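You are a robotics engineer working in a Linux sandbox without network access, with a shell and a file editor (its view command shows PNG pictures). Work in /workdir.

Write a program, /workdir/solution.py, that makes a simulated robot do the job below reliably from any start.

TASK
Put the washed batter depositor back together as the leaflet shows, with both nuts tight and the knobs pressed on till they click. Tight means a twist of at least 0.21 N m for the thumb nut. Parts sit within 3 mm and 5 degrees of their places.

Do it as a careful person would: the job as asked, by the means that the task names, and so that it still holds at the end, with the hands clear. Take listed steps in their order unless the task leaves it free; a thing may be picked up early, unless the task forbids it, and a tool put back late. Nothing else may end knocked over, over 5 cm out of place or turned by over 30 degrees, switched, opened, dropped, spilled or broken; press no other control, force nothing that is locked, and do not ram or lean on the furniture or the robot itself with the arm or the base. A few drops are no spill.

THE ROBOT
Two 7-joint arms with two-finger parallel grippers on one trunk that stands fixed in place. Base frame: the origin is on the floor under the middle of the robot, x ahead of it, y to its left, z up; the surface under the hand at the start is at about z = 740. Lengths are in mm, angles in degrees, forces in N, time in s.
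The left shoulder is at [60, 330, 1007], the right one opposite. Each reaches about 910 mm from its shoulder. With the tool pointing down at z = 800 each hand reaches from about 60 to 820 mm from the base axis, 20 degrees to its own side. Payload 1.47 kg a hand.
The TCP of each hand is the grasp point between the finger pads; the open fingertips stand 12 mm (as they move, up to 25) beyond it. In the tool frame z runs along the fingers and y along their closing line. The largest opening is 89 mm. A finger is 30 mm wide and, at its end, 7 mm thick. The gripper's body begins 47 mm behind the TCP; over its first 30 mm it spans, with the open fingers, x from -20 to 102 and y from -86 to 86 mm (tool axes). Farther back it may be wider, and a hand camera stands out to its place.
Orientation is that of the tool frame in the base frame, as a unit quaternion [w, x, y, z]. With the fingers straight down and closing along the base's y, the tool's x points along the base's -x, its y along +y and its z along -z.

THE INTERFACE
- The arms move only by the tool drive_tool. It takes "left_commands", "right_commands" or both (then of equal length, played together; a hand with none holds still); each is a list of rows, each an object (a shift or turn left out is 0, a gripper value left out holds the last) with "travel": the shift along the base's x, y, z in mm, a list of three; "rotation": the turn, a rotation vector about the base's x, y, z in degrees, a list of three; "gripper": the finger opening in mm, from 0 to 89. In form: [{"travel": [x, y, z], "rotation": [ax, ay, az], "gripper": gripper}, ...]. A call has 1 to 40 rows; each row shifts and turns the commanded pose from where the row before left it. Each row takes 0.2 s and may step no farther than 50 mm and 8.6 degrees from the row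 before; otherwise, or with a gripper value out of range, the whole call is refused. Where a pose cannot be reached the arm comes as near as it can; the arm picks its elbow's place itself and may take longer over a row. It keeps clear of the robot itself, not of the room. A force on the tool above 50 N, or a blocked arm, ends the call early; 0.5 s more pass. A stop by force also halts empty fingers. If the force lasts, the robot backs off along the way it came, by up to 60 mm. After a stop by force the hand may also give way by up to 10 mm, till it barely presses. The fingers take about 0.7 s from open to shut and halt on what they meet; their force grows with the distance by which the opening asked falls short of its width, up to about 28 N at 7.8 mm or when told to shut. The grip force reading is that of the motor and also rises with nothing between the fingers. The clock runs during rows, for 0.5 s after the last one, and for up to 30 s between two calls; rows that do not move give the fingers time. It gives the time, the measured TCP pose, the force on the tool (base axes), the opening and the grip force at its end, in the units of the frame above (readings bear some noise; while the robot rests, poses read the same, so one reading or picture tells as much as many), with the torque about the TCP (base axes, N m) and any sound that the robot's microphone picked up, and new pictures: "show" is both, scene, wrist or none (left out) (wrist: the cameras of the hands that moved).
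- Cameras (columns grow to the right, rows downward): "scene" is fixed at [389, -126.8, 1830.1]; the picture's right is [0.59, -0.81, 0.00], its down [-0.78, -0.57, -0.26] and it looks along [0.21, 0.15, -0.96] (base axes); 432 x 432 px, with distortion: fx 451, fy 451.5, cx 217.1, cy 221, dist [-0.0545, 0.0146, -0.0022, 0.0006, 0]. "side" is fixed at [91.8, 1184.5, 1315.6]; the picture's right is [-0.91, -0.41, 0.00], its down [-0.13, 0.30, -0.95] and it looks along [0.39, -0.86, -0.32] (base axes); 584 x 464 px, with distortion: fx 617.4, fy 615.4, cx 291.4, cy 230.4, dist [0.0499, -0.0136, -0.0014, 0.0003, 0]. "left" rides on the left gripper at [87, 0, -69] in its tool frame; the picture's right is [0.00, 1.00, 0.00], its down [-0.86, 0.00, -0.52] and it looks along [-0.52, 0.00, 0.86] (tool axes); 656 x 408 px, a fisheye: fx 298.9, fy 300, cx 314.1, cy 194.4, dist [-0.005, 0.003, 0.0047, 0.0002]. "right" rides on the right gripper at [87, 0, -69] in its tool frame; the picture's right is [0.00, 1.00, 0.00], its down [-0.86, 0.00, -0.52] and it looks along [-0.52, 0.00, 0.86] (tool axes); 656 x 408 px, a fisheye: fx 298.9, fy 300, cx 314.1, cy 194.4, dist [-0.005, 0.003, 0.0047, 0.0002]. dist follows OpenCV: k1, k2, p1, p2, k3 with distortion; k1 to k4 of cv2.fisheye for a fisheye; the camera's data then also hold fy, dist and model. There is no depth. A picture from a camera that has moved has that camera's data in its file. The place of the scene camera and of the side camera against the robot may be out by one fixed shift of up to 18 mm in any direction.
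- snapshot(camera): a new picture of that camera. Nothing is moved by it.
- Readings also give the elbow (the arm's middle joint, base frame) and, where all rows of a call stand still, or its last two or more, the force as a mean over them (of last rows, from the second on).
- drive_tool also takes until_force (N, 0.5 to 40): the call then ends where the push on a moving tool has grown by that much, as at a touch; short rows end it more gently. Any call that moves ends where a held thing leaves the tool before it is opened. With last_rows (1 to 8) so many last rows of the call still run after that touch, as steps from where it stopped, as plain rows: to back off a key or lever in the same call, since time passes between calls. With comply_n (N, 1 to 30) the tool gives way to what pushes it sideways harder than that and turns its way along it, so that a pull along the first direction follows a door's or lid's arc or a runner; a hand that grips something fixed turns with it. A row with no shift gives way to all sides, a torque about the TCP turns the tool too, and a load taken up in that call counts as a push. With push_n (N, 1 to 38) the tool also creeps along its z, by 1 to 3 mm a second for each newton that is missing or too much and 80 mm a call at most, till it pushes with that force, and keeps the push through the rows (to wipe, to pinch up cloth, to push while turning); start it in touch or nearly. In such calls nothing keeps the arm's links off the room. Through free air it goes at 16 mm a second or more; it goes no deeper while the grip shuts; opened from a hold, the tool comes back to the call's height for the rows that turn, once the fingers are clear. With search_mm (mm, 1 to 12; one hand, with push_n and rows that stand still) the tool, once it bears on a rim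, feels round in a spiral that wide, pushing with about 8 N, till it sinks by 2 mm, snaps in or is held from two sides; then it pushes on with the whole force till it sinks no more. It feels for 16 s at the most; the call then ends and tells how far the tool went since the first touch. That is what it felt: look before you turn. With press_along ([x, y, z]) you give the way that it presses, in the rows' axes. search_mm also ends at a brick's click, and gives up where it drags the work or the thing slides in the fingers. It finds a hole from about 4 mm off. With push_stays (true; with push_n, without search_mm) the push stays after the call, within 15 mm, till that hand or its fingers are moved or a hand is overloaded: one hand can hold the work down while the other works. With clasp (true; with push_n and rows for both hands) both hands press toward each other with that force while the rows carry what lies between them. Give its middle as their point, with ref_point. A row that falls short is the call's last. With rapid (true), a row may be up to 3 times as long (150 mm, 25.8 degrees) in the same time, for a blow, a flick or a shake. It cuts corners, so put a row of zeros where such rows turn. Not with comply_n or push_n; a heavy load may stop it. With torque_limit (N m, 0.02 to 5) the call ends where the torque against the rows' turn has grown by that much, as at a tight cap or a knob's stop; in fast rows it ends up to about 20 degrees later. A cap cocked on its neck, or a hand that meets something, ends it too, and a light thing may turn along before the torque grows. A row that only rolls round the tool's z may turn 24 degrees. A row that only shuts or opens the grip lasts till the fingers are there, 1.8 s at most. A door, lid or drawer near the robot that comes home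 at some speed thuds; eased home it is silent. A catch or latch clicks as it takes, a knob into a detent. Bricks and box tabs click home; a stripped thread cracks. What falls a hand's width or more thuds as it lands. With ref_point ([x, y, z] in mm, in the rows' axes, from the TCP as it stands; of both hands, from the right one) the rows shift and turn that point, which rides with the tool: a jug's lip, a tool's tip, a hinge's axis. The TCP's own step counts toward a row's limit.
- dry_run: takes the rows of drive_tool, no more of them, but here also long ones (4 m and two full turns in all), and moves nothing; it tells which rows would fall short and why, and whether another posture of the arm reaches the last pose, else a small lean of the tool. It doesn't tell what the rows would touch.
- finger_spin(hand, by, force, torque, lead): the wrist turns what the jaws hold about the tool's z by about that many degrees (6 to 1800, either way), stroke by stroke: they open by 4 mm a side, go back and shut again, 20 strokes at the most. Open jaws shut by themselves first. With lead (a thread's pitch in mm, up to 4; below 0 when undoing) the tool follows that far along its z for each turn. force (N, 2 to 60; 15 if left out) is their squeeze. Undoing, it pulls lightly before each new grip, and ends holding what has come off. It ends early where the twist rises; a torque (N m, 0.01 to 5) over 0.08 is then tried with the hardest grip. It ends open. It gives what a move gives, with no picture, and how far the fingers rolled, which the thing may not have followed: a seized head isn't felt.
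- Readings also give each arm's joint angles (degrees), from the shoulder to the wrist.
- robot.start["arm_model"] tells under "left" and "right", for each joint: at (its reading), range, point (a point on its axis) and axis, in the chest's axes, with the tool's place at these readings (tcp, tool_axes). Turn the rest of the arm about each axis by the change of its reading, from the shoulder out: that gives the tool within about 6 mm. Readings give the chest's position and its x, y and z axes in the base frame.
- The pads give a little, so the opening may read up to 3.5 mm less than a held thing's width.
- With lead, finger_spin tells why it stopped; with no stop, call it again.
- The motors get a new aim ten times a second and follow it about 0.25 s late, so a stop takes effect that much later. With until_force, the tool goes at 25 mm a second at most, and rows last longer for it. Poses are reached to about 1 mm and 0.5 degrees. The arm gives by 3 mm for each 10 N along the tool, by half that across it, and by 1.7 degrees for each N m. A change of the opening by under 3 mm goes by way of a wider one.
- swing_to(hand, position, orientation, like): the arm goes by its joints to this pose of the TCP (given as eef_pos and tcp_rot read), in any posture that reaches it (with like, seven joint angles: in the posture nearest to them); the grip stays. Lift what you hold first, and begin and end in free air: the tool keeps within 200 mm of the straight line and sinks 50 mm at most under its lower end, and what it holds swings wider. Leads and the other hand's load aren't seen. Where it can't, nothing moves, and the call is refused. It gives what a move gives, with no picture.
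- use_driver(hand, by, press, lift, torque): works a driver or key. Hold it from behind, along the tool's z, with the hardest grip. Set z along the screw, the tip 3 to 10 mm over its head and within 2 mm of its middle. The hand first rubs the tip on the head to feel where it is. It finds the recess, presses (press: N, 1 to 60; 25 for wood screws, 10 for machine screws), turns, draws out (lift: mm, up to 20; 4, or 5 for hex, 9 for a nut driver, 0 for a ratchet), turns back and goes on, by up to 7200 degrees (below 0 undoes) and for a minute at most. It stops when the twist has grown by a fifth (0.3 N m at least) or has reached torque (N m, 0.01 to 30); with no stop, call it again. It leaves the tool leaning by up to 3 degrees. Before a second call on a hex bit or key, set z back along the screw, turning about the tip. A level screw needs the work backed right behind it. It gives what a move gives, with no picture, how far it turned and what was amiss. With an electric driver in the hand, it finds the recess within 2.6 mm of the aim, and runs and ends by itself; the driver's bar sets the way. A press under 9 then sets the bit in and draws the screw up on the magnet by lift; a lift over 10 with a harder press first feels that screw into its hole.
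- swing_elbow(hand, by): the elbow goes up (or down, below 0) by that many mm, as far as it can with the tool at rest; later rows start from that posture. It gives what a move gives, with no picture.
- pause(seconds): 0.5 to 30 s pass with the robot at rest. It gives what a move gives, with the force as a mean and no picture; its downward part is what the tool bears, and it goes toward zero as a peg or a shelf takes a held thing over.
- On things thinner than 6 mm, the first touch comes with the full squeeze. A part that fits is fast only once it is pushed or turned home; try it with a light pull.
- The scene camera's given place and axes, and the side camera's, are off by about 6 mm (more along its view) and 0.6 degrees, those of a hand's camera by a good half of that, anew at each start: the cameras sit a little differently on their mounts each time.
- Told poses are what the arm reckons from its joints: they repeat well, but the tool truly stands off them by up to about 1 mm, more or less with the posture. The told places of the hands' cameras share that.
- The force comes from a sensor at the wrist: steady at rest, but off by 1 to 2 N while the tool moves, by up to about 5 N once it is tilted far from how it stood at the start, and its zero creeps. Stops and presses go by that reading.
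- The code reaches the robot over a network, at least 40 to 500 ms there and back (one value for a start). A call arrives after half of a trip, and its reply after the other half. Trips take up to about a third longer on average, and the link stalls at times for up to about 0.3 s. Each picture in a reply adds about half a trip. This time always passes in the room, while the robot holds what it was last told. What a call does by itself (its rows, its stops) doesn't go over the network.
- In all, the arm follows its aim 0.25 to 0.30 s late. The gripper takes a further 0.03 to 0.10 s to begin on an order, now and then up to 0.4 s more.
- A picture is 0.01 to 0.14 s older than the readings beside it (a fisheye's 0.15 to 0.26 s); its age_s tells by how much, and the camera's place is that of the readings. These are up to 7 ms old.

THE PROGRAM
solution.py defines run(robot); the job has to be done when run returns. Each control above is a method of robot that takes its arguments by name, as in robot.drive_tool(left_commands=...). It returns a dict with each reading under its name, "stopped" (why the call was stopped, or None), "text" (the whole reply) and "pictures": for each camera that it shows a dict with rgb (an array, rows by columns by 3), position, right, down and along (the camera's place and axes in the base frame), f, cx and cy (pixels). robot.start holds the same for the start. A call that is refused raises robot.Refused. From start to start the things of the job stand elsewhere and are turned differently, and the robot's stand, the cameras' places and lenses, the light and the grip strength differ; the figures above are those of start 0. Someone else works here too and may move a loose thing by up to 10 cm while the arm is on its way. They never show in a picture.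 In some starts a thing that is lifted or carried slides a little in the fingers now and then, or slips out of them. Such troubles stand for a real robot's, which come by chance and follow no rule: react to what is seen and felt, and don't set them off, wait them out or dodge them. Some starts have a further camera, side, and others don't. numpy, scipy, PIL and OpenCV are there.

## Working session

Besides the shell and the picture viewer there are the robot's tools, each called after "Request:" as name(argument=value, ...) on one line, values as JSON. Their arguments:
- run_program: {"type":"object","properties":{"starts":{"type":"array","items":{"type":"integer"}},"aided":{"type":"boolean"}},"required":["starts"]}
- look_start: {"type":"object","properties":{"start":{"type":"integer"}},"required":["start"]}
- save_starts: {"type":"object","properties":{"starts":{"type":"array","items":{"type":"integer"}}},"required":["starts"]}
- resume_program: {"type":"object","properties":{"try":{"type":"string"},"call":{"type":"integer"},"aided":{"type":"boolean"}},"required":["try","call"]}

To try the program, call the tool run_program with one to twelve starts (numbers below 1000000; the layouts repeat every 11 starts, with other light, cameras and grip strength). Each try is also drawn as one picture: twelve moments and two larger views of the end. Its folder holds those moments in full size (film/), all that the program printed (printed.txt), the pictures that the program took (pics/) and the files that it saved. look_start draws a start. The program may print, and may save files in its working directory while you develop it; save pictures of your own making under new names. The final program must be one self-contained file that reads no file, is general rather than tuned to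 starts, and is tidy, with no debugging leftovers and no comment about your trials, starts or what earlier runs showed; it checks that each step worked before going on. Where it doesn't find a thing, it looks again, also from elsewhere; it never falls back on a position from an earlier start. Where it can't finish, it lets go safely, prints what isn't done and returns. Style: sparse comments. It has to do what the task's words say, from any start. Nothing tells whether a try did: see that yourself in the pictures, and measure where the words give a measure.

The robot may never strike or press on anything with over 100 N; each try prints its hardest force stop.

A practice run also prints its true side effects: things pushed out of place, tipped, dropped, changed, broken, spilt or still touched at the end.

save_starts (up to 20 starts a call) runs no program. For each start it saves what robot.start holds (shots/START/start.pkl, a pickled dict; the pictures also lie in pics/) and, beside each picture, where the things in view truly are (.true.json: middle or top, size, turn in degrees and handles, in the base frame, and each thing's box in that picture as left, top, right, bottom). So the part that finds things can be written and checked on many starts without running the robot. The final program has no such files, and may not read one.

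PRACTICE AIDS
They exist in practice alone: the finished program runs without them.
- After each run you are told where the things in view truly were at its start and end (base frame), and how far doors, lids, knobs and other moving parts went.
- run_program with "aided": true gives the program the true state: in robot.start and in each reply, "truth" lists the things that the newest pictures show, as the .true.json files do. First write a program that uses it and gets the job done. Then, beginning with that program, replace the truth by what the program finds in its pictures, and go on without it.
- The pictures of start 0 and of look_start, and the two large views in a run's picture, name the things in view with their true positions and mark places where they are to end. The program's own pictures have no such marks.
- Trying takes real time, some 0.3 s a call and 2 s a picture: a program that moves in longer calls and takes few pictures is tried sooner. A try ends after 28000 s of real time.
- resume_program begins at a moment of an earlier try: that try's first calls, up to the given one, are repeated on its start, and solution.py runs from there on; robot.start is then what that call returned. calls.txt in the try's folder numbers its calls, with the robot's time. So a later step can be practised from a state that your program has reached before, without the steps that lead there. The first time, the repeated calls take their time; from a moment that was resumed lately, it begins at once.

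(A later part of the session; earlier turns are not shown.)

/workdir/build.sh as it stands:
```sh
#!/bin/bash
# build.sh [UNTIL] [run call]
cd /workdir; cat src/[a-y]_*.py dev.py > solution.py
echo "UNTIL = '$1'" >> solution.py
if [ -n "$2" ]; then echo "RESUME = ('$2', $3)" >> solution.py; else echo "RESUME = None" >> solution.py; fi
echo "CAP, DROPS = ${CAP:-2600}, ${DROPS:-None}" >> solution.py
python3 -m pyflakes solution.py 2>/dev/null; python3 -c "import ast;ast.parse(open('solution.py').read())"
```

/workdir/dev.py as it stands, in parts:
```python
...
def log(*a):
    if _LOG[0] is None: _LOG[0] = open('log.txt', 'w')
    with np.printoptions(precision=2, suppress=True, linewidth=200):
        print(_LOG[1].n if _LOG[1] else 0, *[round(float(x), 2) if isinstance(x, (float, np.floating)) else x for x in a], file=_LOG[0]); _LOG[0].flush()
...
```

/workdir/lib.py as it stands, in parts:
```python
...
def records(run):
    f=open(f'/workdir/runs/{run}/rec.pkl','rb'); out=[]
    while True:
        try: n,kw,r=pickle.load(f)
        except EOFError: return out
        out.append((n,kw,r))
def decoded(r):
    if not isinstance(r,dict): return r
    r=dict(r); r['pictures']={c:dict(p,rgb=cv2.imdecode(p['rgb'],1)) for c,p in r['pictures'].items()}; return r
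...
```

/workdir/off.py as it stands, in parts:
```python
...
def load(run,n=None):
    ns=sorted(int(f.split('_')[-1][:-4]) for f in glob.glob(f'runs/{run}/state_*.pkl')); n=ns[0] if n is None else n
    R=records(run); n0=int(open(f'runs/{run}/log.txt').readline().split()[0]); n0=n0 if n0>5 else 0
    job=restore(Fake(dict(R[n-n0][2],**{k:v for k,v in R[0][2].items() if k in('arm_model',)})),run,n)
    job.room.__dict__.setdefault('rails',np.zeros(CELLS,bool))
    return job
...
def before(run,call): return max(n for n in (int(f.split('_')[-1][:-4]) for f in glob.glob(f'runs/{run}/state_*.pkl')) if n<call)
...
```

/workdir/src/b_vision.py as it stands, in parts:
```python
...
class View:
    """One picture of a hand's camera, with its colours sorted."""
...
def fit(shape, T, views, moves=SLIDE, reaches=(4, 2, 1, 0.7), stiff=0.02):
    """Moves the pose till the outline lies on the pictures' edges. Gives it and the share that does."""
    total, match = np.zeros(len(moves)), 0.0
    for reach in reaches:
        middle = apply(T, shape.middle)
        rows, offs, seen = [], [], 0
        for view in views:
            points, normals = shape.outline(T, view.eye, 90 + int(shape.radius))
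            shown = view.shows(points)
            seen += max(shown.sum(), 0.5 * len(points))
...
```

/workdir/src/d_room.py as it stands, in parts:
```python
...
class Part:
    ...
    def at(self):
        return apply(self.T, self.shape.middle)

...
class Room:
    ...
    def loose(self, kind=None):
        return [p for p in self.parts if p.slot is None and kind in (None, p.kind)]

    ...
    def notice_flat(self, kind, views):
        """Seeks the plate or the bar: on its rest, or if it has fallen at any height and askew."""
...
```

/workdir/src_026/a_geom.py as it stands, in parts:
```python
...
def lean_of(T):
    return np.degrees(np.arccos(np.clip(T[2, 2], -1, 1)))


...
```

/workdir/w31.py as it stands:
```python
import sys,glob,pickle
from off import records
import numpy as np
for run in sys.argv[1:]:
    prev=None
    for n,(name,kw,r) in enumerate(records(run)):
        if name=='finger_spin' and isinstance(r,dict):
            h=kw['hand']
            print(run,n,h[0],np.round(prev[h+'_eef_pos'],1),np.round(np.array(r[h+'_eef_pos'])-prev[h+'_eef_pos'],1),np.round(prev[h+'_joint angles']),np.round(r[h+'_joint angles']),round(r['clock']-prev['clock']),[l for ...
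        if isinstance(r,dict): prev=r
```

```bash
cd /workdir && cat > w34.py <<'E'
from off import *
import io,contextlib,re
for run in sys.argv[1:]:
    L=[l for l in open(f'runs/{run}/log.txt') if ' flat [' in l][2:]
    done=0
    for l in L:
        l=l.replace('np.float64','').replace('array','')
        m=re.match(r'(\d+) flat \[\(\(?([\d.]+)\)?, \(\[([^\]]*)\]',l)
        if not m or float(m[2])<0.6 or done>1: continue
        done+=1
        n=int(m[1]); at=np.array(eval('['+m[3]+']'))
        kind=next(x.split()[2] for x in open(f'runs/{run}/log.txt') if x.startswith(f'{n} ') and ' seek ' in x)
        job=load(run,before(run,n+1)); room=job.room; R=records(run); r=decoded(R[n][2])
        side=next(iter(r['pictures'])); arm=job.arms[side=='left']
        v=View(r['pictures'][side],r[side+'_width'],arm.fix)
        room.parts=[p for p in room.parts if p.kind!=kind]; room.toppled.add(kind)
        with contextlib.redirect_stdout(io.StringIO()): room.notice_flat(kind,[v])
        p=(room.loose(kind) or [None])[0]
        print(run,n,kind,m[2],at.round(),'MISSING' if p is None else f'{p.score-1:.2f} d={np.linalg.norm(p.at-at):.1f} lean {lean_of(p.T):.0f}',flush=True)
E
grep -l "seek plate\|seek bar" runs/02[1-6]*/log.txt | cut -d/ -f2 | xargs -P 2 -n 3 python3 w34.py 2>&1 | sort | cut -c1-120
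```

```text
022_start48 818 bar 0.99 [ 482. -343.  744.] 0.99 d=0.7 lean 1
022_start48 847 bar 0.82 [546. -57. 744.] 0.89 d=1.3 lean 3
022_start50 692 bar 0.77 [ 622. -357.  761.] 0.78 d=0.3 lean 4
022_start50 719 bar 0.76 [ 622. -357.  761.] 0.78 d=0.6 lean 2
023_start56 953 bar 0.7 [508. -99. 741.] 0.86 d=0.0 lean 21
023_start56 969 bar 0.89 [ 512. -103.  743.] 0.89 d=0.0 lean 1
023_start57 343 plate 0.95 [674.  26. 891.] 0.95 d=0.0 lean 14
023_start57 571 bar 0.67 [541. -25. 745.] 0.67 d=0.0 lean 11
023_start60 351 plate 0.96 [684. -10. 814.] 0.96 d=0.0 lean 0
023_start60 861 bar 0.81 [ 599. -189.  757.] 0.81 d=0.0 lean 11
023_start62 391 plate 0.87 [677.  59. 898.] 0.87 d=0.0 lean 0
023_start62 411 plate 0.94 [560.  78. 748.] 0.94 d=0.0 lean 0
023_start65 331 plate 0.94 [679. -62. 814.] 0.94 d=0.0 lean 0
023_start65 355 plate 0.96 [676. -64. 816.] 0.96 d=0.0 lean 16
024_start66 394 plate 0.87 [ 671. -199.  763.] 0.87 d=0.0 lean 15
024_start66 719 bar 0.7 [ 677. -315.  759.] 0.70 d=0.0 lean 2
024_start67 713 plate 0.94 [ 685. -137.  763.] 0.94 d=0.0 lean 1
024_start67 743 plate 0.71 [679. 119. 874.] 0.71 d=0.0 lean 0
024_start69 375 plate 0.79 [ 769. -166.  752.] 0.79 d=0.0 lean 14
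024_start70 721 bar 0.83 [569. -50. 744.] 0.83 d=0.0 lean 12
024_start71 383 plate 0.84 [ 675. -101.  756.] 0.84 d=0.0 lean 21
024_start71 440 plate 0.7 [ 675. -100.  755.] 0.70 d=0.0 lean 26
024_start72 382 plate 0.69 [ 679. -228.  758.] 0.69 d=0.0 lean 33
024_start72 422 plate 0.65 [ 679. -227.  757.] 0.65 d=0.0 lean 33
024_start74 405 plate 0.94 [673.  21. 892.] 0.94 d=0.0 lean 13
026_start91 596 bar 0.84 [ 655. -462.  760.] 0.96 d=0.6 lean 1
026_start91 78 bar 0.7 [690.  60. 771.] 0.70 d=0.0 lean 35
026_start99 69 bar 0.94 [ 679. -313.  763.] 0.94 d=0.0 lean 1
```

```bash
cd /workdir && ./build.sh none && cat rp.py && (python3 rp.py 026_start93 2>&1 | tail -5 | cut -c1-250) & (cd /workdir; sleep 2; python3 rp.py 026_start94 2>&1 | tail -5| cut -c1-250); wait
```

```text
# rp.py RUN: replays every step of a recorded run from its checkpoint; reports crashes and where it diverges
from off import *
import traceback,lib
run=sys.argv[1]; ns=sorted(int(f.split('_')[-1][:-4]) for f in glob.glob(f'runs/{run}/state_*.pkl')); out=[]
lib.log=lambda *a: None
RR=records(run); import off; off.records=lambda r: RR
for n in ns:
    job=restore(Replay(run,n),run,n); kind=next((k for k in SPECS if job.room.open_slots(k)),None)
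    try:
        try: job.advance(kind)
        except Trouble as t: job.recover(kind)
        out.append(f'{n}ok')
    except SystemExit as e: out.append(f'{n}~{str(e)[12:]}')
    except Trouble as t: out.append(f'{n}T')
    except Exception: print(n,traceback.format_exc()[-500:])
print(run,*out)
026_start94 65ok 88ok 111ok 140ok 168ok 197ok 228ok 250ok 276ok 301ok 327ok 351~380 394ok 414ok 431ok 463ok 489ok 511ok 542ok 573ok 599ok 629ok
026_start93 69ok 94ok 125ok 150ok 172ok 199ok 220ok 243ok 269ok 295ok 321ok 352ok 363ok 382ok 419~435 440~452 457~469 474~486 491~504 509~523 528~540 545~559 564~576 581~593 598~610 615~628 633~645 650~663 668~680 685~697 702~714 719~731 736~750
```

```bash
cd /workdir && ./build.sh none && cp -r src src_027
```

```text
(no output)
```

Request:
run_program(starts=[100,102,104,111,113,115,101,103,105,106], aided=true)

```text
start 100: the program ran to its end; ended at 1811 s after 745 calls; force stops 0; side effects: none; picture: runs/027_start100/film.png
truly, at the start (base frame, mm): nozzle middle [736.0, 509.0, 762.0], turned -55.0 degrees; seal ring middle [422.0, 70.0, 743.0], turned -41.0 degrees; barrel middle [808.0, 253.0, 772.0], turned -72.0 degrees; piston middle [514.0, 345.0, 792.0], turned -22.0 degrees; nozzle middle [557.0, 172.0, 762.0], turned -91.0 degrees; seal ring middle [614.0, 169.0, 743.0], turned 118.0 degrees; barrel middle [595.0, 559.0, 772.0], turned 148.0 degrees; piston middle [601.0, 452.0, 792.0], turned 102.0 degrees; nozzle middle [572.0, 243.0, 762.0], turned 39.0 degrees; seal ring middle [576.0, 288.0, 743.0], turned -164.0 degrees; barrel middle [449.0, 294.0, 772.0], turned 9.0 degrees; piston middle [445.0, 500.0, 792.0], turned -28.0 degrees; clamp plate middle [678.0, -142.0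, 760.0], turned 0.0 degrees; push bar middle [660.0, -212.0, 760.0], turned 6.0 degrees; knob middle [593.0, 104.0, 750.0], turned -117.0 degrees; knob middle [542.0, -7.0, 750.0], turned -172.0 degrees
truly, at the end (base frame, mm): nozzle middle [678.0, 58.0, 800.0], turned 132.0 degrees; seal ring middle [678.0, 59.0, 812.0], turned -52.0 degrees; barrel middle [678.0, 58.0, 847.0], turned -161.0 degrees; piston middle [679.0, 183.0, 867.0], turned -150.0 degrees; nozzle middle [678.0, 120.0, 800.0], turned -83.0 degrees; seal ring middle [679.0, 183.0, 812.0], turned -3.0 degrees; barrel middle [678.0, 120.0, 847.0], turned 103.0 degrees; piston middle [678.0, 121.0, 867.0], turned 72.0 degrees; nozzle middle [679.0, 182.0, 800.0], turned 47.0 degrees; seal ring middle [679.0, 121.0, 812.0], turned -172.0 degrees; barrel middle [678.0, 183.0, 847.0], turned 2.0 degrees; piston middle [678.0, 58.0, 867.0], turned 16.0 degrees; clamp plate middle [678.0, 121.0, 869.0], turned 90.0 degrees; push bar middle [678.0, 121.0, 904.0], turned 90.0 degrees; knob middle [679.0, 183.0, 918.0], turned -87.0 degrees; knob middle [678.0, 121.0, 918.0], turned 84.0 degrees

start 102: the program ran to its end; ended at 1759 s after 757 calls; force stops 0; side effects: none; picture: runs/027_start102/film.png
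truly, at the start (base frame, mm): nozzle middle [578.0, -95.0, 768.0], turned 97.0 degrees; seal ring middle [513.0, -103.0, 743.0], turned 115.0 degrees; barrel middle [683.0, 338.0, 772.0], turned 109.0 degrees; piston middle [417.0, -39.0, 792.0], turned -130.0 degrees; nozzle middle [795.0, 53.0, 762.0], turned -32.0 degrees; seal ring middle [508.0, -405.0, 743.0], turned 140.0 degrees; barrel middle [620.0, 202.0, 772.0], turned 176.0 degrees; piston middle [402.0, 183.0, 792.0], turned 89.0 degrees; nozzle middle [747.0, 218.0, 762.0], turned 160.0 degrees; seal ring middle [593.0, -101.0, 743.0], turned 180.0 degrees; barrel middle [475.0, 114.0, 772.0], turned 138.0 degrees; piston middle [860.0, 248.0, 792.0], turned 113.0 degrees; clamp plate middle [678.0, -392.0, 760.0], turned 0.0 degrees; push bar middle [654.0, -462.0, 760.0], turned 7.0 degrees; knob middle [568.0, 13.0, 750.0], turned -173.0 degrees; knob middle [588.0, -316.0, 750.0], turned -19.0 degrees
truly, at the end (base frame, mm): nozzle middle [678.0, -192.0, 800.0], turned 35.0 degrees; seal ring middle [678.0, -192.0, 812.0], turned 45.0 degrees; barrel middle [678.0, -130.0, 847.0], turned 67.0 degrees; piston middle [678.0, -192.0, 867.0], turned 133.0 degrees; nozzle middle [678.0, -130.0, 800.0], turned -70.0 degrees; seal ring middle [678.0, -130.0, 812.0], turned 48.0 degrees; barrel middle [678.0, -192.0, 847.0], turned -180.0 degrees; piston middle [678.0, -68.0, 867.0], turned -24.0 degrees; nozzle middle [678.0, -68.0, 800.0], turned 92.0 degrees; seal ring middle [678.0, -67.0, 812.0], turned 105.0 degrees; barrel middle [678.0, -68.0, 847.0], turned 146.0 degrees; piston middle [678.0, -130.0, 867.0], turned -170.0 degrees; clamp plate middle [679.0, -130.0, 869.0], turned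 -90.0 degrees; push bar middle [678.0, -129.0, 904.0], turned -90.0 degrees; knob middle [678.0, -130.0, 918.0], turned 164.0 degrees; knob middle [678.0, -192.0, 918.0], turned -19.0 degrees

start 104: the program ran to its end; ended at 1672 s after 668 calls; force stops 0; side effects: none; picture: runs/027_start104/film.png
truly, at the start (base frame, mm): nozzle middle [615.0, 232.0, 762.0], turned 73.0 degrees; seal ring middle [788.0, 28.0, 743.0], turned -160.0 degrees; barrel middle [536.0, 135.0, 772.0], turned 66.0 degrees; piston middle [446.0, 245.0, 792.0], turned 101.0 degrees; nozzle middle [761.0, 104.0, 762.0], turned -167.0 degrees; seal ring middle [777.0, 265.0, 743.0], turned 145.0 degrees; barrel middle [537.0, 254.0, 772.0], turned 84.0 degrees; piston middle [652.0, 478.0, 792.0], turned -56.0 degrees; nozzle middle [754.0, 251.0, 762.0], turned 139.0 degrees; seal ring middle [568.0, 421.0, 743.0], turned -85.0 degrees; barrel middle [664.0, 616.0, 772.0], turned 91.0 degrees; piston middle [822.0, 410.0, 792.0], turned -31.0 degrees; clamp plate middle [678.0, -142.0, 760.0], turned 0.0 degrees; push bar middle [658.0, -207.0, 760.0], turned 1.0 degrees; knob middle [449.0, 149.0, 750.0], turned 175.0 degrees; knob middle [598.0, -64.0, 750.0], turned -50.0 degrees
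truly, at the end (base frame, mm): nozzle middle [678.0, 59.0, 800.0], turned -32.0 degrees; barrel middle [678.0, 58.0, 847.0], turned 58.0 degrees; piston middle [678.0, 182.0, 867.0], turned 101.0 degrees; nozzle middle [679.0, 182.0, 800.0], turned 28.0 degrees; seal ring middle [678.0, 59.0, 812.0], turned 44.0 degrees; barrel middle [678.0, 120.0, 847.0], turned 76.0 degrees; piston middle [678.0, 120.0, 867.0], turned -94.0 degrees; nozzle middle [678.0, 120.0, 800.0], turned -4.0 degrees; seal ring middle [678.0, 182.0, 812.0], turned -104.0 degrees; barrel middle [678.0, 182.0, 847.0], turned 54.0 degrees; piston middle [677.0, 58.0, 867.0], turned -121.0 degrees; clamp plate middle [679.0, 120.0, 869.0], turned 90.0 degrees; push bar middle [678.0, 120.0, 904.0], turned 90.0 degrees; knob middle [678.0, 120.0, 918.0], turned 48.0 degrees; knob middle [678.0, 182.0, 918.0], turned -57.0 degrees; knob middle [677.0, 58.0, 918.0], turned -44.0 degrees

start 111: the program ran to its end; ended at 1653 s after 694 calls; force stops 0; side effects: none; picture: runs/027_start111/film.png
truly, at the start (base frame, mm): nozzle middle [736.0, 509.0, 762.0], turned -55.0 degrees; seal ring middle [422.0, 70.0, 743.0], turned -41.0 degrees; barrel middle [808.0, 253.0, 772.0], turned -72.0 degrees; piston middle [514.0, 345.0, 792.0], turned -22.0 degrees; nozzle middle [557.0, 172.0, 762.0], turned -91.0 degrees; seal ring middle [614.0, 169.0, 743.0], turned 118.0 degrees; barrel middle [595.0, 559.0, 772.0], turned 148.0 degrees; piston middle [601.0, 452.0, 792.0], turned 102.0 degrees; nozzle middle [572.0, 243.0, 762.0], turned 39.0 degrees; seal ring middle [576.0, 288.0, 743.0], turned -164.0 degrees; barrel middle [449.0, 294.0, 772.0], turned 9.0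 degrees; piston middle [445.0, 500.0, 792.0], turned -28.0 degrees; clamp plate middle [678.0, -142.0, 760.0], turned 0.0 degrees; push bar middle [660.0, -212.0, 760.0], turned 6.0 degrees; knob middle [593.0, 104.0, 750.0], turned -117.0 degrees; knob middle [542.0, -7.0, 750.0], turned -172.0 degrees
truly, at the end (base frame, mm): nozzle middle [679.0, 58.0, 800.0], turned -175.0 degrees; seal ring middle [679.0, 58.0, 812.0], turned -55.0 degrees; barrel middle [679.0, 58.0, 847.0], turned -161.0 degrees; piston middle [678.0, 183.0, 867.0], turned -67.0 degrees; nozzle middle [679.0, 121.0, 800.0], turned -76.0 degrees; seal ring middle [678.0, 183.0, 812.0], turned -2.0 degrees; barrel middle [678.0, 120.0, 847.0], turned 103.0 degrees; piston middle [678.0, 121.0, 867.0], turned 144.0 degrees; nozzle middle [679.0, 182.0, 800.0], turned 40.0 degrees; barrel middle [678.0, 182.0, 847.0], turned 1.0 degrees; piston middle [678.0, 58.0, 867.0], turned -13.0 degrees; clamp plate middle [678.0, 121.0, 869.0], turned 90.0 degrees; push bar middle [679.0, 120.0, 904.0], turned 90.0 degrees; knob middle [678.0, 183.0, 918.0], turned -94.0 degrees; knob middle [678.0, 121.0, 918.0], turned 83.0 degrees; knob middle [678.0, 58.0, 918.0], turned 86.0 degrees

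start 113: the program ran to its end; ended at 1572 s after 623 calls; force stops 0; side effects: none; picture: runs/027_start113/film.png
truly, at the start (base frame, mm): nozzle middle [578.0, -95.0, 768.0], turned 97.0 degrees; seal ring middle [513.0, -103.0, 743.0], turned 115.0 degrees; barrel middle [683.0, 338.0, 772.0], turned 109.0 degrees; piston middle [417.0, -39.0, 792.0], turned -130.0 degrees; nozzle middle [795.0, 53.0, 762.0], turned -32.0 degrees; seal ring middle [508.0, -405.0, 743.0], turned 140.0 degrees; barrel middle [620.0, 202.0, 772.0], turned 176.0 degrees; piston middle [402.0, 183.0, 792.0], turned 89.0 degrees; nozzle middle [747.0, 218.0, 762.0], turned 160.0 degrees; seal ring middle [593.0, -101.0, 743.0], turned 180.0 degrees; barrel middle [475.0, 114.0, 772.0], turned 138.0 degrees; piston middle [860.0, 248.0, 792.0], turned 113.0 degrees; clamp plate middle [678.0, -392.0, 760.0], turned 0.0 degrees; push bar middle [654.0, -462.0, 760.0], turned 7.0 degrees; knob middle [568.0, 13.0, 750.0], turned -173.0 degrees; knob middle [588.0, -316.0, 750.0], turned -19.0 degrees
truly, at the end (base frame, mm): nozzle middle [678.0, -192.0, 800.0], turned 165.0 degrees; seal ring middle [677.0, -192.0, 812.0], turned -21.0 degrees; barrel middle [678.0, -68.0, 847.0], turned 42.0 degrees; piston middle [678.0, -192.0, 867.0], turned 134.0 degrees; nozzle middle [678.0, -130.0, 800.0], turned -69.0 degrees; seal ring middle [677.0, -129.0, 812.0], turned 50.0 degrees; barrel middle [678.0, -130.0, 847.0], turned -177.0 degrees; piston middle [678.0, -68.0, 867.0], turned -24.0 degrees; nozzle middle [678.0, -68.0, 800.0], turned 93.0 degrees; seal ring middle [677.0, -68.0, 812.0], turned 118.0 degrees; barrel middle [678.0, -193.0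, 847.0], turned 168.0 degrees; piston middle [678.0, -130.0, 867.0], turned 53.0 degrees; clamp plate middle [677.0, -130.0, 869.0], turned -90.0 degrees; push bar middle [678.0, -130.0, 904.0], turned -90.0 degrees; knob middle [678.0, -130.0, 918.0], turned 165.0 degrees; knob middle [678.0, -192.0, 918.0], turned -26.0 degrees

start 115: the program ran to its end; ended at 1672 s after 648 calls; force stops 0; side effects: none; picture: runs/027_start115/film.png
truly, at the start (base frame, mm): nozzle middle [615.0, 232.0, 762.0], turned 73.0 degrees; seal ring middle [788.0, 28.0, 743.0], turned -160.0 degrees; barrel middle [536.0, 135.0, 772.0], turned 66.0 degrees; piston middle [446.0, 245.0, 792.0], turned 101.0 degrees; nozzle middle [761.0, 104.0, 762.0], turned -167.0 degrees; seal ring middle [777.0, 265.0, 743.0], turned 145.0 degrees; barrel middle [537.0, 254.0, 772.0], turned 84.0 degrees; piston middle [651.0, 478.0, 792.0], turned -56.0 degrees; nozzle middle [754.0, 251.0, 762.0], turned 139.0 degrees; seal ring middle [568.0, 421.0, 743.0], turned -85.0 degrees; barrel middle [664.0, 616.0, 772.0], turned 91.0 degrees; piston middle [822.0, 411.0, 792.0], turned -31.0 degrees; clamp plate middle [678.0, -142.0, 760.0], turned 0.0 degrees; push bar middle [658.0, -207.0, 760.0], turned 1.0 degrees; knob middle [449.0, 149.0, 750.0], turned 175.0 degrees; knob middle [598.0, -64.0, 750.0], turned -50.0 degrees
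truly, at the end (base frame, mm): nozzle middle [678.0, 120.0, 800.0], turned -25.0 degrees; seal ring middle [678.0, 182.0, 812.0], turned 127.0 degrees; barrel middle [678.0, 58.0, 847.0], turned 59.0 degrees; piston middle [678.0, 183.0, 867.0], turned 101.0 degrees; nozzle middle [678.0, 58.0, 800.0], turned 95.0 degrees; seal ring middle [679.0, 59.0, 812.0], turned 54.0 degrees; barrel middle [678.0, 120.0, 847.0], turned 84.0 degrees; piston middle [678.0, 120.0, 867.0], turned -94.0 degrees; nozzle middle [678.0, 183.0, 800.0], turned -4.0 degrees; seal ring middle [679.0, 121.0, 812.0], turned -114.0 degrees; barrel middle [678.0, 182.0, 847.0], turned 53.0 degrees; piston middle [678.0, 58.0, 867.0], turned -113.0 degrees; clamp plate middle [678.0, 121.0, 869.0], turned 90.0 degrees; push bar middle [679.0, 121.0, 904.0], turned 90.0 degrees; knob middle [678.0, 120.0, 918.0], turned 138.0 degrees; knob middle [678.0, 183.0, 918.0], turned -65.0 degrees

start 101: the program ran to its end; ended at 1484 s after 588 calls; force stops 0; side effects: none; picture: runs/027_start101/film.png
truly, at the start (base frame, mm): nozzle middle [753.0, 189.0, 762.0], turned 102.0 degrees; seal ring middle [378.0, 209.0, 743.0], turned -127.0 degrees; barrel middle [699.0, 382.0, 772.0], turned -135.0 degrees; piston middle [549.0, 554.0, 792.0], turned 26.0 degrees; nozzle middle [783.0, 89.0, 762.0], turned -153.0 degrees; seal ring middle [498.0, -107.0, 743.0], turned 9.0 degrees; barrel middle [547.0, 385.0, 772.0], turned -10.0 degrees; piston middle [530.0, 485.0, 792.0], turned -10.0 degrees; nozzle middle [663.0, 471.0, 762.0], turned 110.0 degrees; seal ring middle [580.0, -43.0, 743.0], turned -78.0 degrees; barrel middle [564.0, 197.0, 772.0], turned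 93.0 degrees; piston middle [805.0, 357.0, 792.0], turned 85.0 degrees; clamp plate middle [678.0, -192.0, 760.0], turned 0.0 degrees; push bar middle [661.0, -259.0, 760.0], turned 3.0 degrees; knob middle [603.0, 102.0, 750.0], turned 70.0 degrees; knob middle [538.0, -301.0, 750.0], turned 52.0 degrees
truly, at the end (base frame, mm): nozzle middle [678.0, 71.0, 800.0], turned -33.0 degrees; seal ring middle [678.0, 132.0, 812.0], turned 122.0 degrees; barrel middle [678.0, 71.0, 847.0], turned -158.0 degrees; piston middle [678.0, 132.0, 867.0], turned -19.0 degrees; nozzle middle [678.0, 8.0, 800.0], turned 131.0 degrees; seal ring middle [678.0, 9.0, 812.0], turned 48.0 degrees; barrel middle [678.0, 8.0, 847.0], turned 45.0 degrees; piston middle [679.0, 71.0, 867.0], turned -55.0 degrees; nozzle middle [678.0, 132.0, 800.0], turned 80.0 degrees; seal ring middle [678.0, 71.0, 812.0], turned -71.0 degrees; barrel middle [678.0, 132.0, 847.0], turned 85.0 degrees; piston middle [678.0, 8.0, 867.0], turned 2.0 degrees; clamp plate middle [678.0, 71.0, 869.0], turned 90.0 degrees; push bar middle [679.0, 70.0, 904.0], turned 90.0 degrees; knob middle [678.0, 8.0, 918.0], turned 56.0 degrees; knob middle [679.0, 71.0, 918.0], turned -24.0 degrees

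start 103: the program ran to its end; ended at 1492 s after 642 calls; force stops 0; side effects: none; picture: runs/027_start103/film.png
truly, at the start (base frame, mm): nozzle middle [486.0, 3.0, 762.0], turned 80.0 degrees; seal ring middle [491.0, -183.0, 743.0], turned -8.0 degrees; barrel middle [506.0, 99.0, 772.0], turned -45.0 degrees; piston middle [809.0, 269.0, 792.0], turned -174.0 degrees; nozzle middle [526.0, 338.0, 762.0], turned 178.0 degrees; seal ring middle [465.0, 181.0, 743.0], turned 2.0 degrees; barrel middle [737.0, 316.0, 772.0], turned 157.0 degrees; piston middle [732.0, 397.0, 792.0], turned -72.0 degrees; nozzle middle [735.0, 119.0, 762.0], turned -141.0 degrees; seal ring middle [437.0, 254.0, 743.0], turned -102.0 degrees; barrel middle [628.0, 304.0, 772.0], turned -91.0 degrees; piston middle [523.0, 402.0, 792.0], turned -2.0 degrees; clamp plate middle [678.0, -292.0, 760.0], turned 0.0 degrees; push bar middle [702.0, -358.0, 760.0], turned 2.0 degrees; knob middle [634.0, -206.0, 750.0], turned 84.0 degrees; knob middle [777.0, -150.0, 750.0], turned 52.0 degrees
truly, at the end (base frame, mm): nozzle middle [678.0, -92.0, 800.0], turned 20.0 degrees; seal ring middle [678.0, -92.0, 812.0], turned -92.0 degrees; barrel middle [678.0, -31.0, 847.0], turned -31.0 degrees; piston middle [679.0, -92.0, 867.0], turned 148.0 degrees; nozzle middle [678.0, -31.0, 800.0], turned 178.0 degrees; seal ring middle [678.0, 32.0, 812.0], turned -59.0 degrees; barrel middle [678.0, 31.0, 847.0], turned 150.0 degrees; piston middle [678.0, 32.0, 867.0], turned -95.0 degrees; nozzle middle [678.0, 32.0, 800.0], turned 107.0 degrees; seal ring middle [678.0, -30.0, 812.0], turned 90.0 degrees; barrel middle [679.0, -92.0, 847.0], turned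 -76.0 degrees; piston middle [679.0, -31.0, 867.0], turned 28.0 degrees; clamp plate middle [678.0, -30.0, 869.0], turned 90.0 degrees; push bar middle [679.0, -30.0, 904.0], turned 90.0 degrees; knob middle [678.0, 32.0, 918.0], turned -51.0 degrees; knob middle [679.0, -92.0, 918.0], turned 179.0 degrees

start 105: the program ran to its end; ended at 1456 s after 621 calls; force stops 0; side effects: none; picture: runs/027_start105/film.png
truly, at the start (base frame, mm): nozzle middle [476.0, 123.0, 762.0], turned 135.0 degrees; seal ring middle [742.0, -88.0, 743.0], turned 90.0 degrees; barrel middle [775.0, 324.0, 772.0], turned 118.0 degrees; piston middle [695.0, 330.0, 792.0], turned -175.0 degrees; nozzle middle [566.0, -18.0, 762.0], turned 59.0 degrees; seal ring middle [583.0, 288.0, 743.0], turned 72.0 degrees; barrel middle [700.0, 394.0, 772.0], turned 99.0 degrees; piston middle [613.0, 482.0, 792.0], turned 148.0 degrees; nozzle middle [627.0, 360.0, 762.0], turned 111.0 degrees; seal ring middle [516.0, 224.0, 743.0], turned 89.0 degrees; barrel middle [835.0, 187.0, 772.0], turned -159.0 degrees; piston middle [481.0, 295.0, 792.0], turned 116.0 degrees; clamp plate middle [678.0, -292.0, 760.0], turned 0.0 degrees; push bar middle [678.0, -359.0, 760.0], turned -2.0 degrees; knob middle [778.0, -217.0, 750.0], turned 29.0 degrees; knob middle [828.0, -131.0, 750.0], turned -141.0 degrees
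truly, at the end (base frame, mm): nozzle middle [678.0, 32.0, 800.0], turned -151.0 degrees; barrel middle [678.0, -30.0, 847.0], turned 88.0 degrees; piston middle [678.0, 33.0, 867.0], turned -93.0 degrees; nozzle middle [678.0, -92.0, 800.0], turned -1.0 degrees; seal ring middle [678.0, -30.0, 812.0], turned 102.0 degrees; barrel middle [678.0, 33.0, 847.0], turned 92.0 degrees; piston middle [678.0, -30.0, 867.0], turned 111.0 degrees; nozzle middle [678.0, -30.0, 800.0], turned 5.0 degrees; seal ring middle [678.0, 32.0, 812.0], turned -29.0 degrees; barrel middle [678.0, -92.0, 847.0], turned 113.0 degrees; piston middle [678.0, -91.0, 867.0], turned 146.0 degrees; clamp plate middle [678.0, -30.0, 869.0], turned 90.0 degrees; push bar middle [678.0, -29.0, 904.0], turned 90.0 degrees; knob middle [678.0, -30.0, 918.0], turned -31.0 degrees; knob middle [678.0, 33.0, 918.0], turned 175.0 degrees; knob middle [678.0, -91.0, 918.0], turned 14.0 degrees

start 106: the program ran to its end; ended at 1464 s after 622 calls; force stops 0; side effects: none; picture: runs/027_start106/film.png
truly, at the start (base frame, mm): nozzle middle [454.0, 30.0, 762.0], turned 110.0 degrees; seal ring middle [541.0, -88.0, 743.0], turned 19.0 degrees; barrel middle [520.0, 174.0, 772.0], turned 133.0 degrees; piston middle [564.0, 541.0, 792.0], turned 38.0 degrees; nozzle middle [599.0, 431.0, 762.0], turned 138.0 degrees; seal ring middle [584.0, 56.0, 743.0], turned 72.0 degrees; barrel middle [387.0, 133.0, 772.0], turned 26.0 degrees; piston middle [782.0, 203.0, 792.0], turned 133.0 degrees; nozzle middle [740.0, 74.0, 762.0], turned 152.0 degrees; seal ring middle [438.0, -134.0, 743.0], turned -40.0 degrees; barrel middle [754.0, 396.0, 772.0], turned -92.0 degrees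; piston middle [692.0, 368.0, 792.0], turned 172.0 degrees; clamp plate middle [678.0, -192.0, 760.0], turned 0.0 degrees; push bar middle [677.0, -266.0, 760.0], turned -1.0 degrees; knob middle [791.0, -89.0, 750.0], turned -94.0 degrees; knob middle [470.0, -53.0, 750.0], turned -60.0 degrees
truly, at the end (base frame, mm): nozzle middle [678.0, 70.0, 800.0], turned 95.0 degrees; seal ring middle [678.0, 70.0, 812.0], turned 5.0 degrees; barrel middle [678.0, 69.0, 847.0], turned 43.0 degrees; piston middle [677.0, 69.0, 867.0], turned 8.0 degrees; nozzle middle [678.0, 131.0, 800.0], turned 123.0 degrees; seal ring middle [678.0, 132.0, 812.0], turned 97.0 degrees; barrel middle [678.0, 131.0, 847.0], turned 26.0 degrees; piston middle [679.0, 8.0, 867.0], turned 88.0 degrees; nozzle middle [678.0, 8.0, 800.0], turned 54.0 degrees; seal ring middle [678.0, 8.0, 812.0], turned 53.0 degrees; barrel middle [678.0, 7.0, 847.0], turned -130.0 degrees; piston middle [678.0, 131.0, 867.0], turned 74.0 degrees; clamp plate middle [678.0, 70.0, 869.0], turned 90.0 degrees; push bar middle [678.0, 70.0, 904.0], turned 90.0 degrees; knob middle [677.0, 69.0, 918.0], turned -139.0 degrees; knob middle [678.0, 131.0, 918.0], turned 172.0 degrees
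```

```bash
cd /workdir && ./S 027 600; grep -c "rose to the torque" runs/027*/log.txt | tr '\n' ' '; grep -h " spun " runs/027*/log.txt | grep -v None | cut -d' ' -f4- | tr -s ' ' | cut -c1-60
```

```text
== runs/027_start100 745 cpu 134.07
233:ring[it slipped from the fi] 459:nut[the nut did not tighte] 482:nut[the arm cannot go that] 
== runs/027_start101 588 cpu 120.64

== runs/027_start102 757 cpu 155.11
276:barrel[it slipped from the fi] 459:piston[it has slid too far] 518:piston[it slipped from the fi] 564:piston[it is not where it was] 613:piston[it slipped from the fi] +
== runs/027_start103 642 cpu 114.62

== runs/027_start104 668 cpu 154.94
95:nozzle[it has moved] 173:nozzle[it has slid too far] 
== runs/027_start105 621 cpu 113.95

== runs/027_start106 622 cpu 115.92

== runs/027_start111 694 cpu 135.0
563:bar[the arm cannot go that] 565:bar[again the arm cannot g] +
== runs/027_start113 623 cpu 122.94

== runs/027_start115 648 cpu 134.98
533:bar[the arm cannot go that] 
runs/027_start100/log.txt:4 runs/027_start101/log.txt:4 runs/027_start102/log.txt:4 runs/027_start103/log.txt:4 runs/027_start104/log.txt:4 runs/027_start105/log.txt:4 runs/027_start106/log.txt:4 runs/027_start111/log.txt:4 runs/027_start113/log.txt:4 runs/027_start115/log.txt:4 spun [-1.13 0.51 3.68] the arm has no room for the strokes
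spun [-1.61 0.22 1.08] the twist at the wrist rose to the to
spun [-0.4 -0.75 -3.16] the twist at the wrist rose to the t
spun [0.33 0.47 2.96] the twist at the wrist rose to the tor
spun [ 0.28 -0.93 0.57] the twist at the wrist rose to the t
spun [ 0.39 -0.36 0.08] the twist at the wrist rose to the t
spun [ 0.81 -0.65 1.02] the twist at the wrist rose to the t
spun [-0.07 -0.21 2.32] the twist at the wrist rose to the t
spun [-0.55 0.21 1. ] the twist at the wrist rose to the tor
spun [-1.18 0.03 -0.37] the twist at the wrist rose to the t
spun [0.18 0.77 2.26] the twist at the wrist rose to the tor
spun [-1.1 0.55 0.36] the twist at the wrist rose to the tor
spun [0.11 0.03 1.22] the twist at the wrist rose to the tor
spun [ 0.2 -0.27 -0.23] the twist at the wrist rose to the t
spun [-0.84 0.73 1.95] the twist at the wrist rose to the to
spun [-0.15 -0.98 -1.64] the twist at the wrist rose to the 
spun [-0.23 0.23 3.29] the twist at the wrist rose to the to
spun [-0.08 0.02 0.04] the twist at the wrist rose to the to
spun [ 0.14 0.34 -0.88] the twist at the wrist rose to the t
spun [ 0.78 -0.57 -0.22] the twist at the wrist rose to the 
spun [-0.33 -0.48 2.39] the twist at the wrist rose to the t
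```

View /workdir/runs/027_start104/film.png

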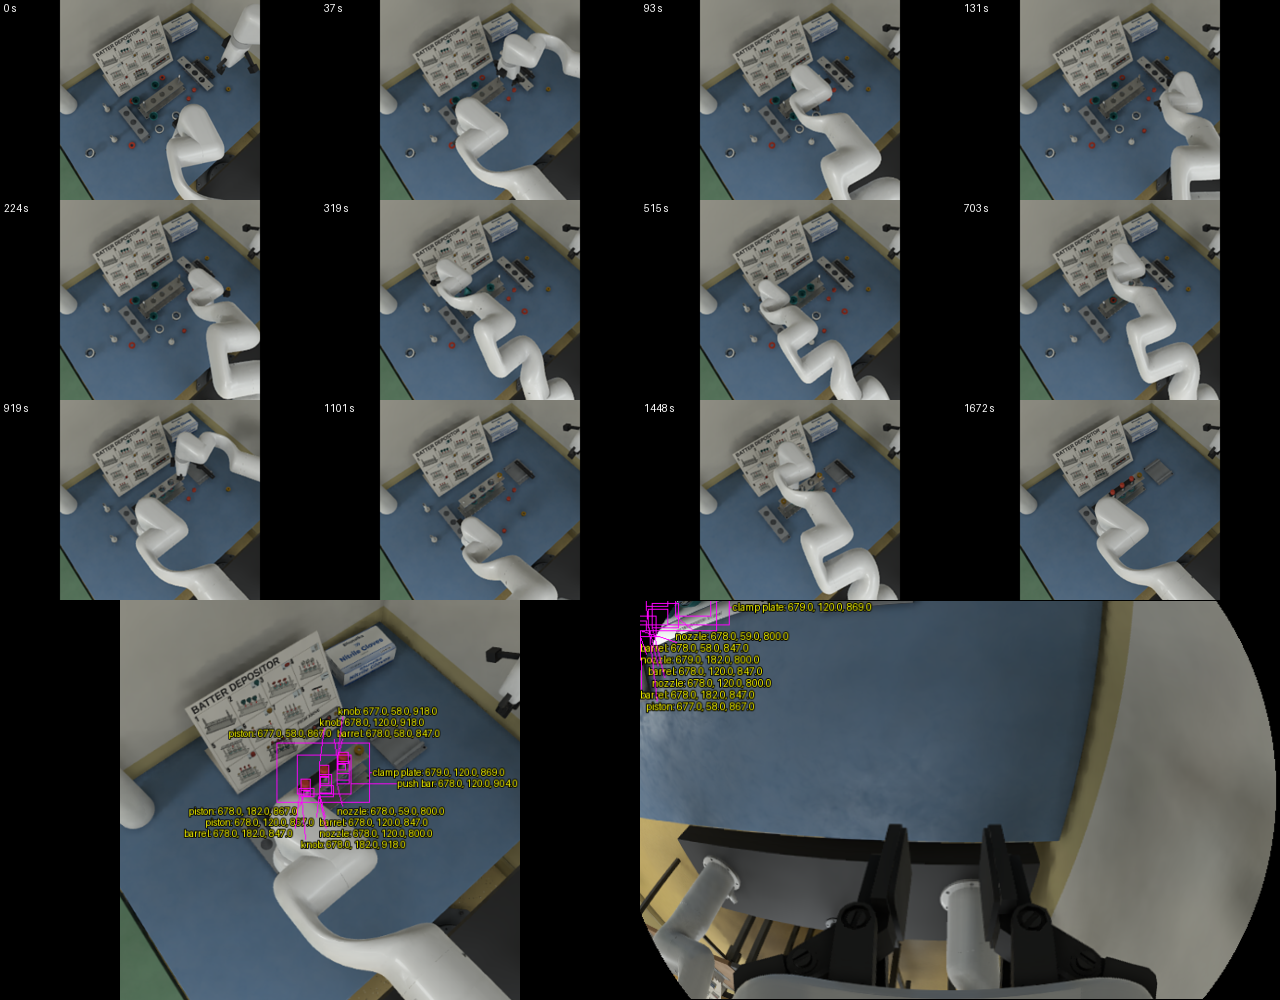

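```bash
cd /workdir && ./C 027_start100 444 500 | cut -c1-210 | grep -v "show"; python3 w31.py 027_start100 | cut -c1-260
```

```text
444   in hand [-0.32 -0.04  0.33] -0.06 0.96
445     drive l 3  [678.3, 241.6, 922.2] F [0.2, -0.6, -1.0] w 27.5 23.4 E 246  
446     drive l 2  [678.1, 242.4, 921.5] F [0.2, -0.4, -0.9] w 27.5 23.1 E 245  
447     drive l 2  [677.5, 241.7, 922.0] F [0.1, -0.4, -0.9] w 27.5 22.9 E 246  
448     drive l 2  [677.9, 242.8, 921.9] F [0.3, -0.3, -0.8] w 27.5 23.6 E 246  
449     drive l 2  [677.6, 242.1, 921.5] F [0.1, -0.6, -0.9] w 27.5 23.8 E 245  
450     drive l 12 {'until_force': 4} [678.2, 242.0, 910.3] F [0.2, -0.8, 0.0] w 27.5 23.4 E 245 stopped in row 9 (left hand): TOUCH 
450   lowered [ 0.27 -0.19  0.48] [ 0.2 -0.8  0. ]
451     drive l 4 {'push_n': 4, 'press_along': [0, 0, -1], 'torque_limit': 0.3} [678.3, 241.8, 910.1] F [-0.6, -0.8, 3.0] w 27.5 22.7 E 265  
451   turned [ 0.37 -0.39  8.28] [0.08 0.05 0.03]
452     drive l 11 {'until_force': 7} [678.3, 241.8, 910.1] F [-0.2, -0.8, -1.3] w 27.5 22.8 E 265 stopped in row 11 (left hand): TOUCH 
452   pulled [ 0.37 -0.39  8.28] [-0.2 -0.8 -1.3]
453     drive l 1 {'push_n': 1, 'press_along': [0, 0, -1]} [678.3, 241.8, 910.1] F [0.3, -0.8, -0.4] w 27.5 22.9 E 265  
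454     finge l 0 {'by': 1800, 'lead': 1.25, 'torque': 0.3} [678.6, 242.0, 907.4] F [0.1, -0.7, -0.2] w 41.6 0.0 E 347  ['fingers rolled: 1100.0', 'strokes: 7']
454   spun [ 0.67 -0.19  5.58] None
455     finge l 0 {'by': 1800, 'lead': 1.25, 'torque': 0.3} [678.1, 241.8, 905.7] F [0.0, -0.9, -0.2] w 41.6 0.0 E 355  ['fingers rolled: 910.0', 'strokes: 6']
455   spun [ 0.17 -0.39  3.88] None
456     finge l 0 {'by': 1800, 'lead': 1.25, 'torque': 0.3} [676.8, 242.7, 905.4] F [0.4, -0.7, -0.2] w 41.9 0.2 E 460  ['fingers rolled: 390.0', 'strokes: 8']
456   spun [-1.13  0.51  3.58] None
457     finge l 0 {'by': 1800, 'lead': 1.25, 'torque': 0.26} [676.8, 242.7, 905.5] F [0.1, -0.7, 0.4] w 27.5 27.9 E 459 the arm has no room for the strokes ['fingers rolled: 2.0', 'strokes: 5', 'stopped: the ar
457   spun [-1.13  0.51  3.68] the arm has no room for the strokes
458     drive l 1  [676.8, 242.7, 905.5] F [0.2, -0.7, 0.1] w 34.9 0.0 E 459  
459     drive l 1  [676.4, 243.8, 912.3] F [0.0, -1.0, -0.2] w 34.9 0.1 E 459  
459 TROUBLE the nut did not tighten
460     pause r 0 {'seconds': 2} [479.8, -279.8, 1060.2] F [1.0, 0.2, 0.4] w 60.5 0.0 E -317  
461     drive l 1  [676.4, 244.0, 912.0] F [-0.2, -0.7, 0.2] w 42.9 0.0 E 458  
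462     drive l 1 {'until_force': 15} [676.3, 244.4, 922.3] F [0.0, -0.5, -0.2] w 42.9 0.1 E 456  
463 CHECKPOINT nut 2 1100.5
463 plan nut [571.93  56.56 749.31] 0 right 7.33 [-67.5   0. ] 39 -122.0 [127.49   0.  ] 0 
464     drive l 40  [677.0, 243.1, 933.6] F [0.0, -0.3, -0.4] w 42.9 0.1 E 451  
465     drive l 5  [676.2, 244.4, 935.0] F [0.3, -0.6, -0.2] w 42.9 0.1 E 453  
466     swing l 0  [676.2, 244.6, 935.5] F [0.2, -0.6, -0.2] w 42.9 0.0 E 407  
467     drive l 3  [676.5, 244.5, 935.0] F [0.4, -0.4, -0.3] w 42.9 0.1 E 404  
468     swing l 0  [676.2, 244.7, 935.2] F [0.2, -0.4, 0.3] w 42.9 0.1 E 351  
469     drive l 2  [666.2, 248.2, 935.6] F [1.0, -0.4, -0.1] w 42.9 0.0 E 349  
470     swing l 0  [666.2, 248.3, 935.7] F [0.1, -0.5, 0.0] w 42.9 0.0 E 294  
471     drive l 1  [658.9, 252.0, 935.1] F [0.6, -0.5, -0.1] w 42.9 0.1 E 293  
472     swing l 0  [659.4, 251.9, 935.2] F [0.5, -0.5, -0.2] w 42.9 0.1 E 280  
473     drive l 1  [651.2, 255.6, 935.9] F [0.2, -0.6, -0.1] w 42.9 0.0 E 279  
474     swing l 0  [651.3, 255.8, 935.9] F [0.2, -0.8, -0.4] w 42.9 0.1 E 238  
475     drive l 1  [644.8, 257.8, 935.6] F [0.3, -0.2, -0.2] w 42.9 0.0 E 237  
476     swing l 0  [644.7, 258.1, 935.5] F [0.1, -0.6, -0.1] w 42.9 0.2 E 205  
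477     drive l 1  [637.9, 261.2, 935.6] F [0.2, -0.3, -0.2] w 42.9 0.1 E 203  
478     swing l 0  [638.2, 261.6, 935.9] F [0.4, 0.1, 0.3] w 42.9 0.1 E 161  
479     drive l 1  [630.0, 264.3, 936.0] F [0.1, -0.5, -0.6] w 42.9 0.0 E 155  
480     swing l 0  [629.9, 264.3, 936.2] F [0.0, -0.1, 0.3] w 42.9 0.0 E 129  
481     swing l 0  [629.7, 264.4, 935.9] F [0.1, -0.4, -0.2] w 42.9 0.2 E 127  
482     drive l 1  [624.1, 267.0, 936.1] F [0.4, -0.3, -0.1] w 42.9 0.0 E 122  
482 TROUBLE the arm cannot go that way
483     pause r 0 {'seconds': 2} [479.8, -279.8, 1060.2] F [1.0, -0.1, 0.2] w 60.5 0.0 E -317  
484     drive l 1  [623.9, 267.1, 936.1] F [0.3, -0.3, 0.0] w 50.9 0.0 E 122  
485     drive l 1 {'until_force': 15} [623.7, 266.9, 945.7] F [0.4, -1.1, 0.0] w 50.9 0.0 E 124  
486 CHECKPOINT nut 2 1142.1
486 plan nut [571.93  56.56 749.31] 0 right 7.33 [-67.5   0. ] 39 -122.0 [127.49   0.  ] 0 
487     drive l 2  [615.5, 270.4, 946.2] F [0.7, -0.6, 0.1] w 50.9 0.1 E 124  
488     swing l 0  [615.0, 270.3, 945.7] F [-0.3, -0.8, -0.3] w 50.9 0.0 E 176  
489     drive l 9  [566.8, 292.4, 946.3] F [0.1, -0.3, -0.2] w 50.9 0.0 E 239  
490     swing l 0  [566.5, 292.5, 946.1] F [0.4, -0.4, 0.0] w 50.9 0.1 E 306  
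491     drive l 17  [481.1, 330.2, 946.3] F [0.3, -0.2, -0.2] w 50.9 0.0 E 347  
492     drive l 5  [480.0, 329.7, 1059.7] F [0.3, -0.7, -0.3] w 50.9 0.1 E 352  
493     drive r 7  [479.7, -280.2, 873.9] F [1.1, 0.1, 0.4] w 60.5 0.0 E -323  
494     drive r 11  [571.2, 57.3, 873.1] F [1.0, 0.2, 0.5] w 60.5 0.1 E -213  
495     drive r 1  [571.2, 57.0, 873.2] F [1.1, 0.0, 0.3] w 38.4 0.0 E -214  
496     drive r 3  [572.7, 56.1, 865.0] F [1.0, 0.1, 0.6] w 38.4 0.1 E -214  
497   sight 1 [571.74  56.15 740.31] 1.0 free [571.65  56.31 739.4 ] 0.88 1.0
497 plan nut [571.74  56.15 749.31] 0 right 10.36 [-67.5   0. ] 39 -122.0 [127.49   0.  ] 0 
498     drive r 4  [571.6, 56.7, 794.2] F [0.7, -0.1, 0.5] w 38.4 0.2 E -203  
499   sight 2 [571.52  56.58 740.31] 0.95 free [572.03  55.11 741.76] 1.68 1.0
500     drive r 5 {'until_force': 5} [571.6, 56.8, 773.8] F [0.7, 0.1, 0.5] w 38.4 0.1 E -203  
027_start100 454 l [678.3 241.8 910.1] [ 0.3  0.2 -2.7] [ 23.  35. -21.  80.  12.  67.  31.] [ -12.   35.   27.   82.  -16.   66. -153.] 63 ['fingers rolled: 1100.0', 'strokes: 7']
027_start100 455 l [678.6 242.  907.4] [-0.5 -0.2 -1.7] [ -12.   35.   27.   82.  -16.   66. -153.] [ -14.   37.   31.   81.  -19.   67. -162.] 60 ['fingers rolled: 910.0', 'strokes: 6']
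027_start100 456 l [678.1 241.8 905.7] [-1.3  0.9 -0.3] [ -14.   37.   31.   81.  -19.   67. -162.] [ -38.   74.   94.   77.  -76.   97. -176.] 63 ['fingers rolled: 390.0', 'strokes: 8']
027_start100 457 l [676.8 242.7 905.4] [0.  0.  0.1] [ -38.   74.   94.   77.  -76.   97. -176.] [ -38.   75.   94.   77.  -76.   97. -176.] 24 ['fingers rolled: 2.0', 'strokes: 5', 'stopped: the arm has no room for the strokes']
027_start100 519 r [677.8  -1.8 909.9] [ 0.6  0.  -2.8] [ 36.  57. -22.  42.  18.  82.  74.] [ 35.  58. -19.  42.  17.  82. 155.] 62 ['fingers rolled: 980.0', 'strokes: 6']
027_start100 520 r [678.4  -1.8 907.1] [-0.3  0.2 -3. ] [ 35.  58. -19.  42.  17.  82. 155.] [ 35.  56. -18.  45.  15.  80. 156.] 61 ['fingers rolled: 900.0', 'strokes: 6']
027_start100 521 r [678.1  -1.6 904.1] [-2.   0.3  0.3] [ 35.  56. -18.  45.  15.  80. 156.] [29. 55. -2. 45.  2. 80. 55.] 24 ['fingers rolled: 132.0', 'strokes: 3', 'stopped: the twist at the wrist rose to the torque asked for']
027_start100 543 l [677.4 243.5 898.4] [ 0.4 -1.8  0.6] [  9.  33.  -1.  82.   0.  64. -70.] [ 16.  34. -11.  82.   7.  65.  15.] 37 ['fingers rolled: 144.0', 'strokes: 5', 'stopped: the twist at the wrist rose to the torque asked for']
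```

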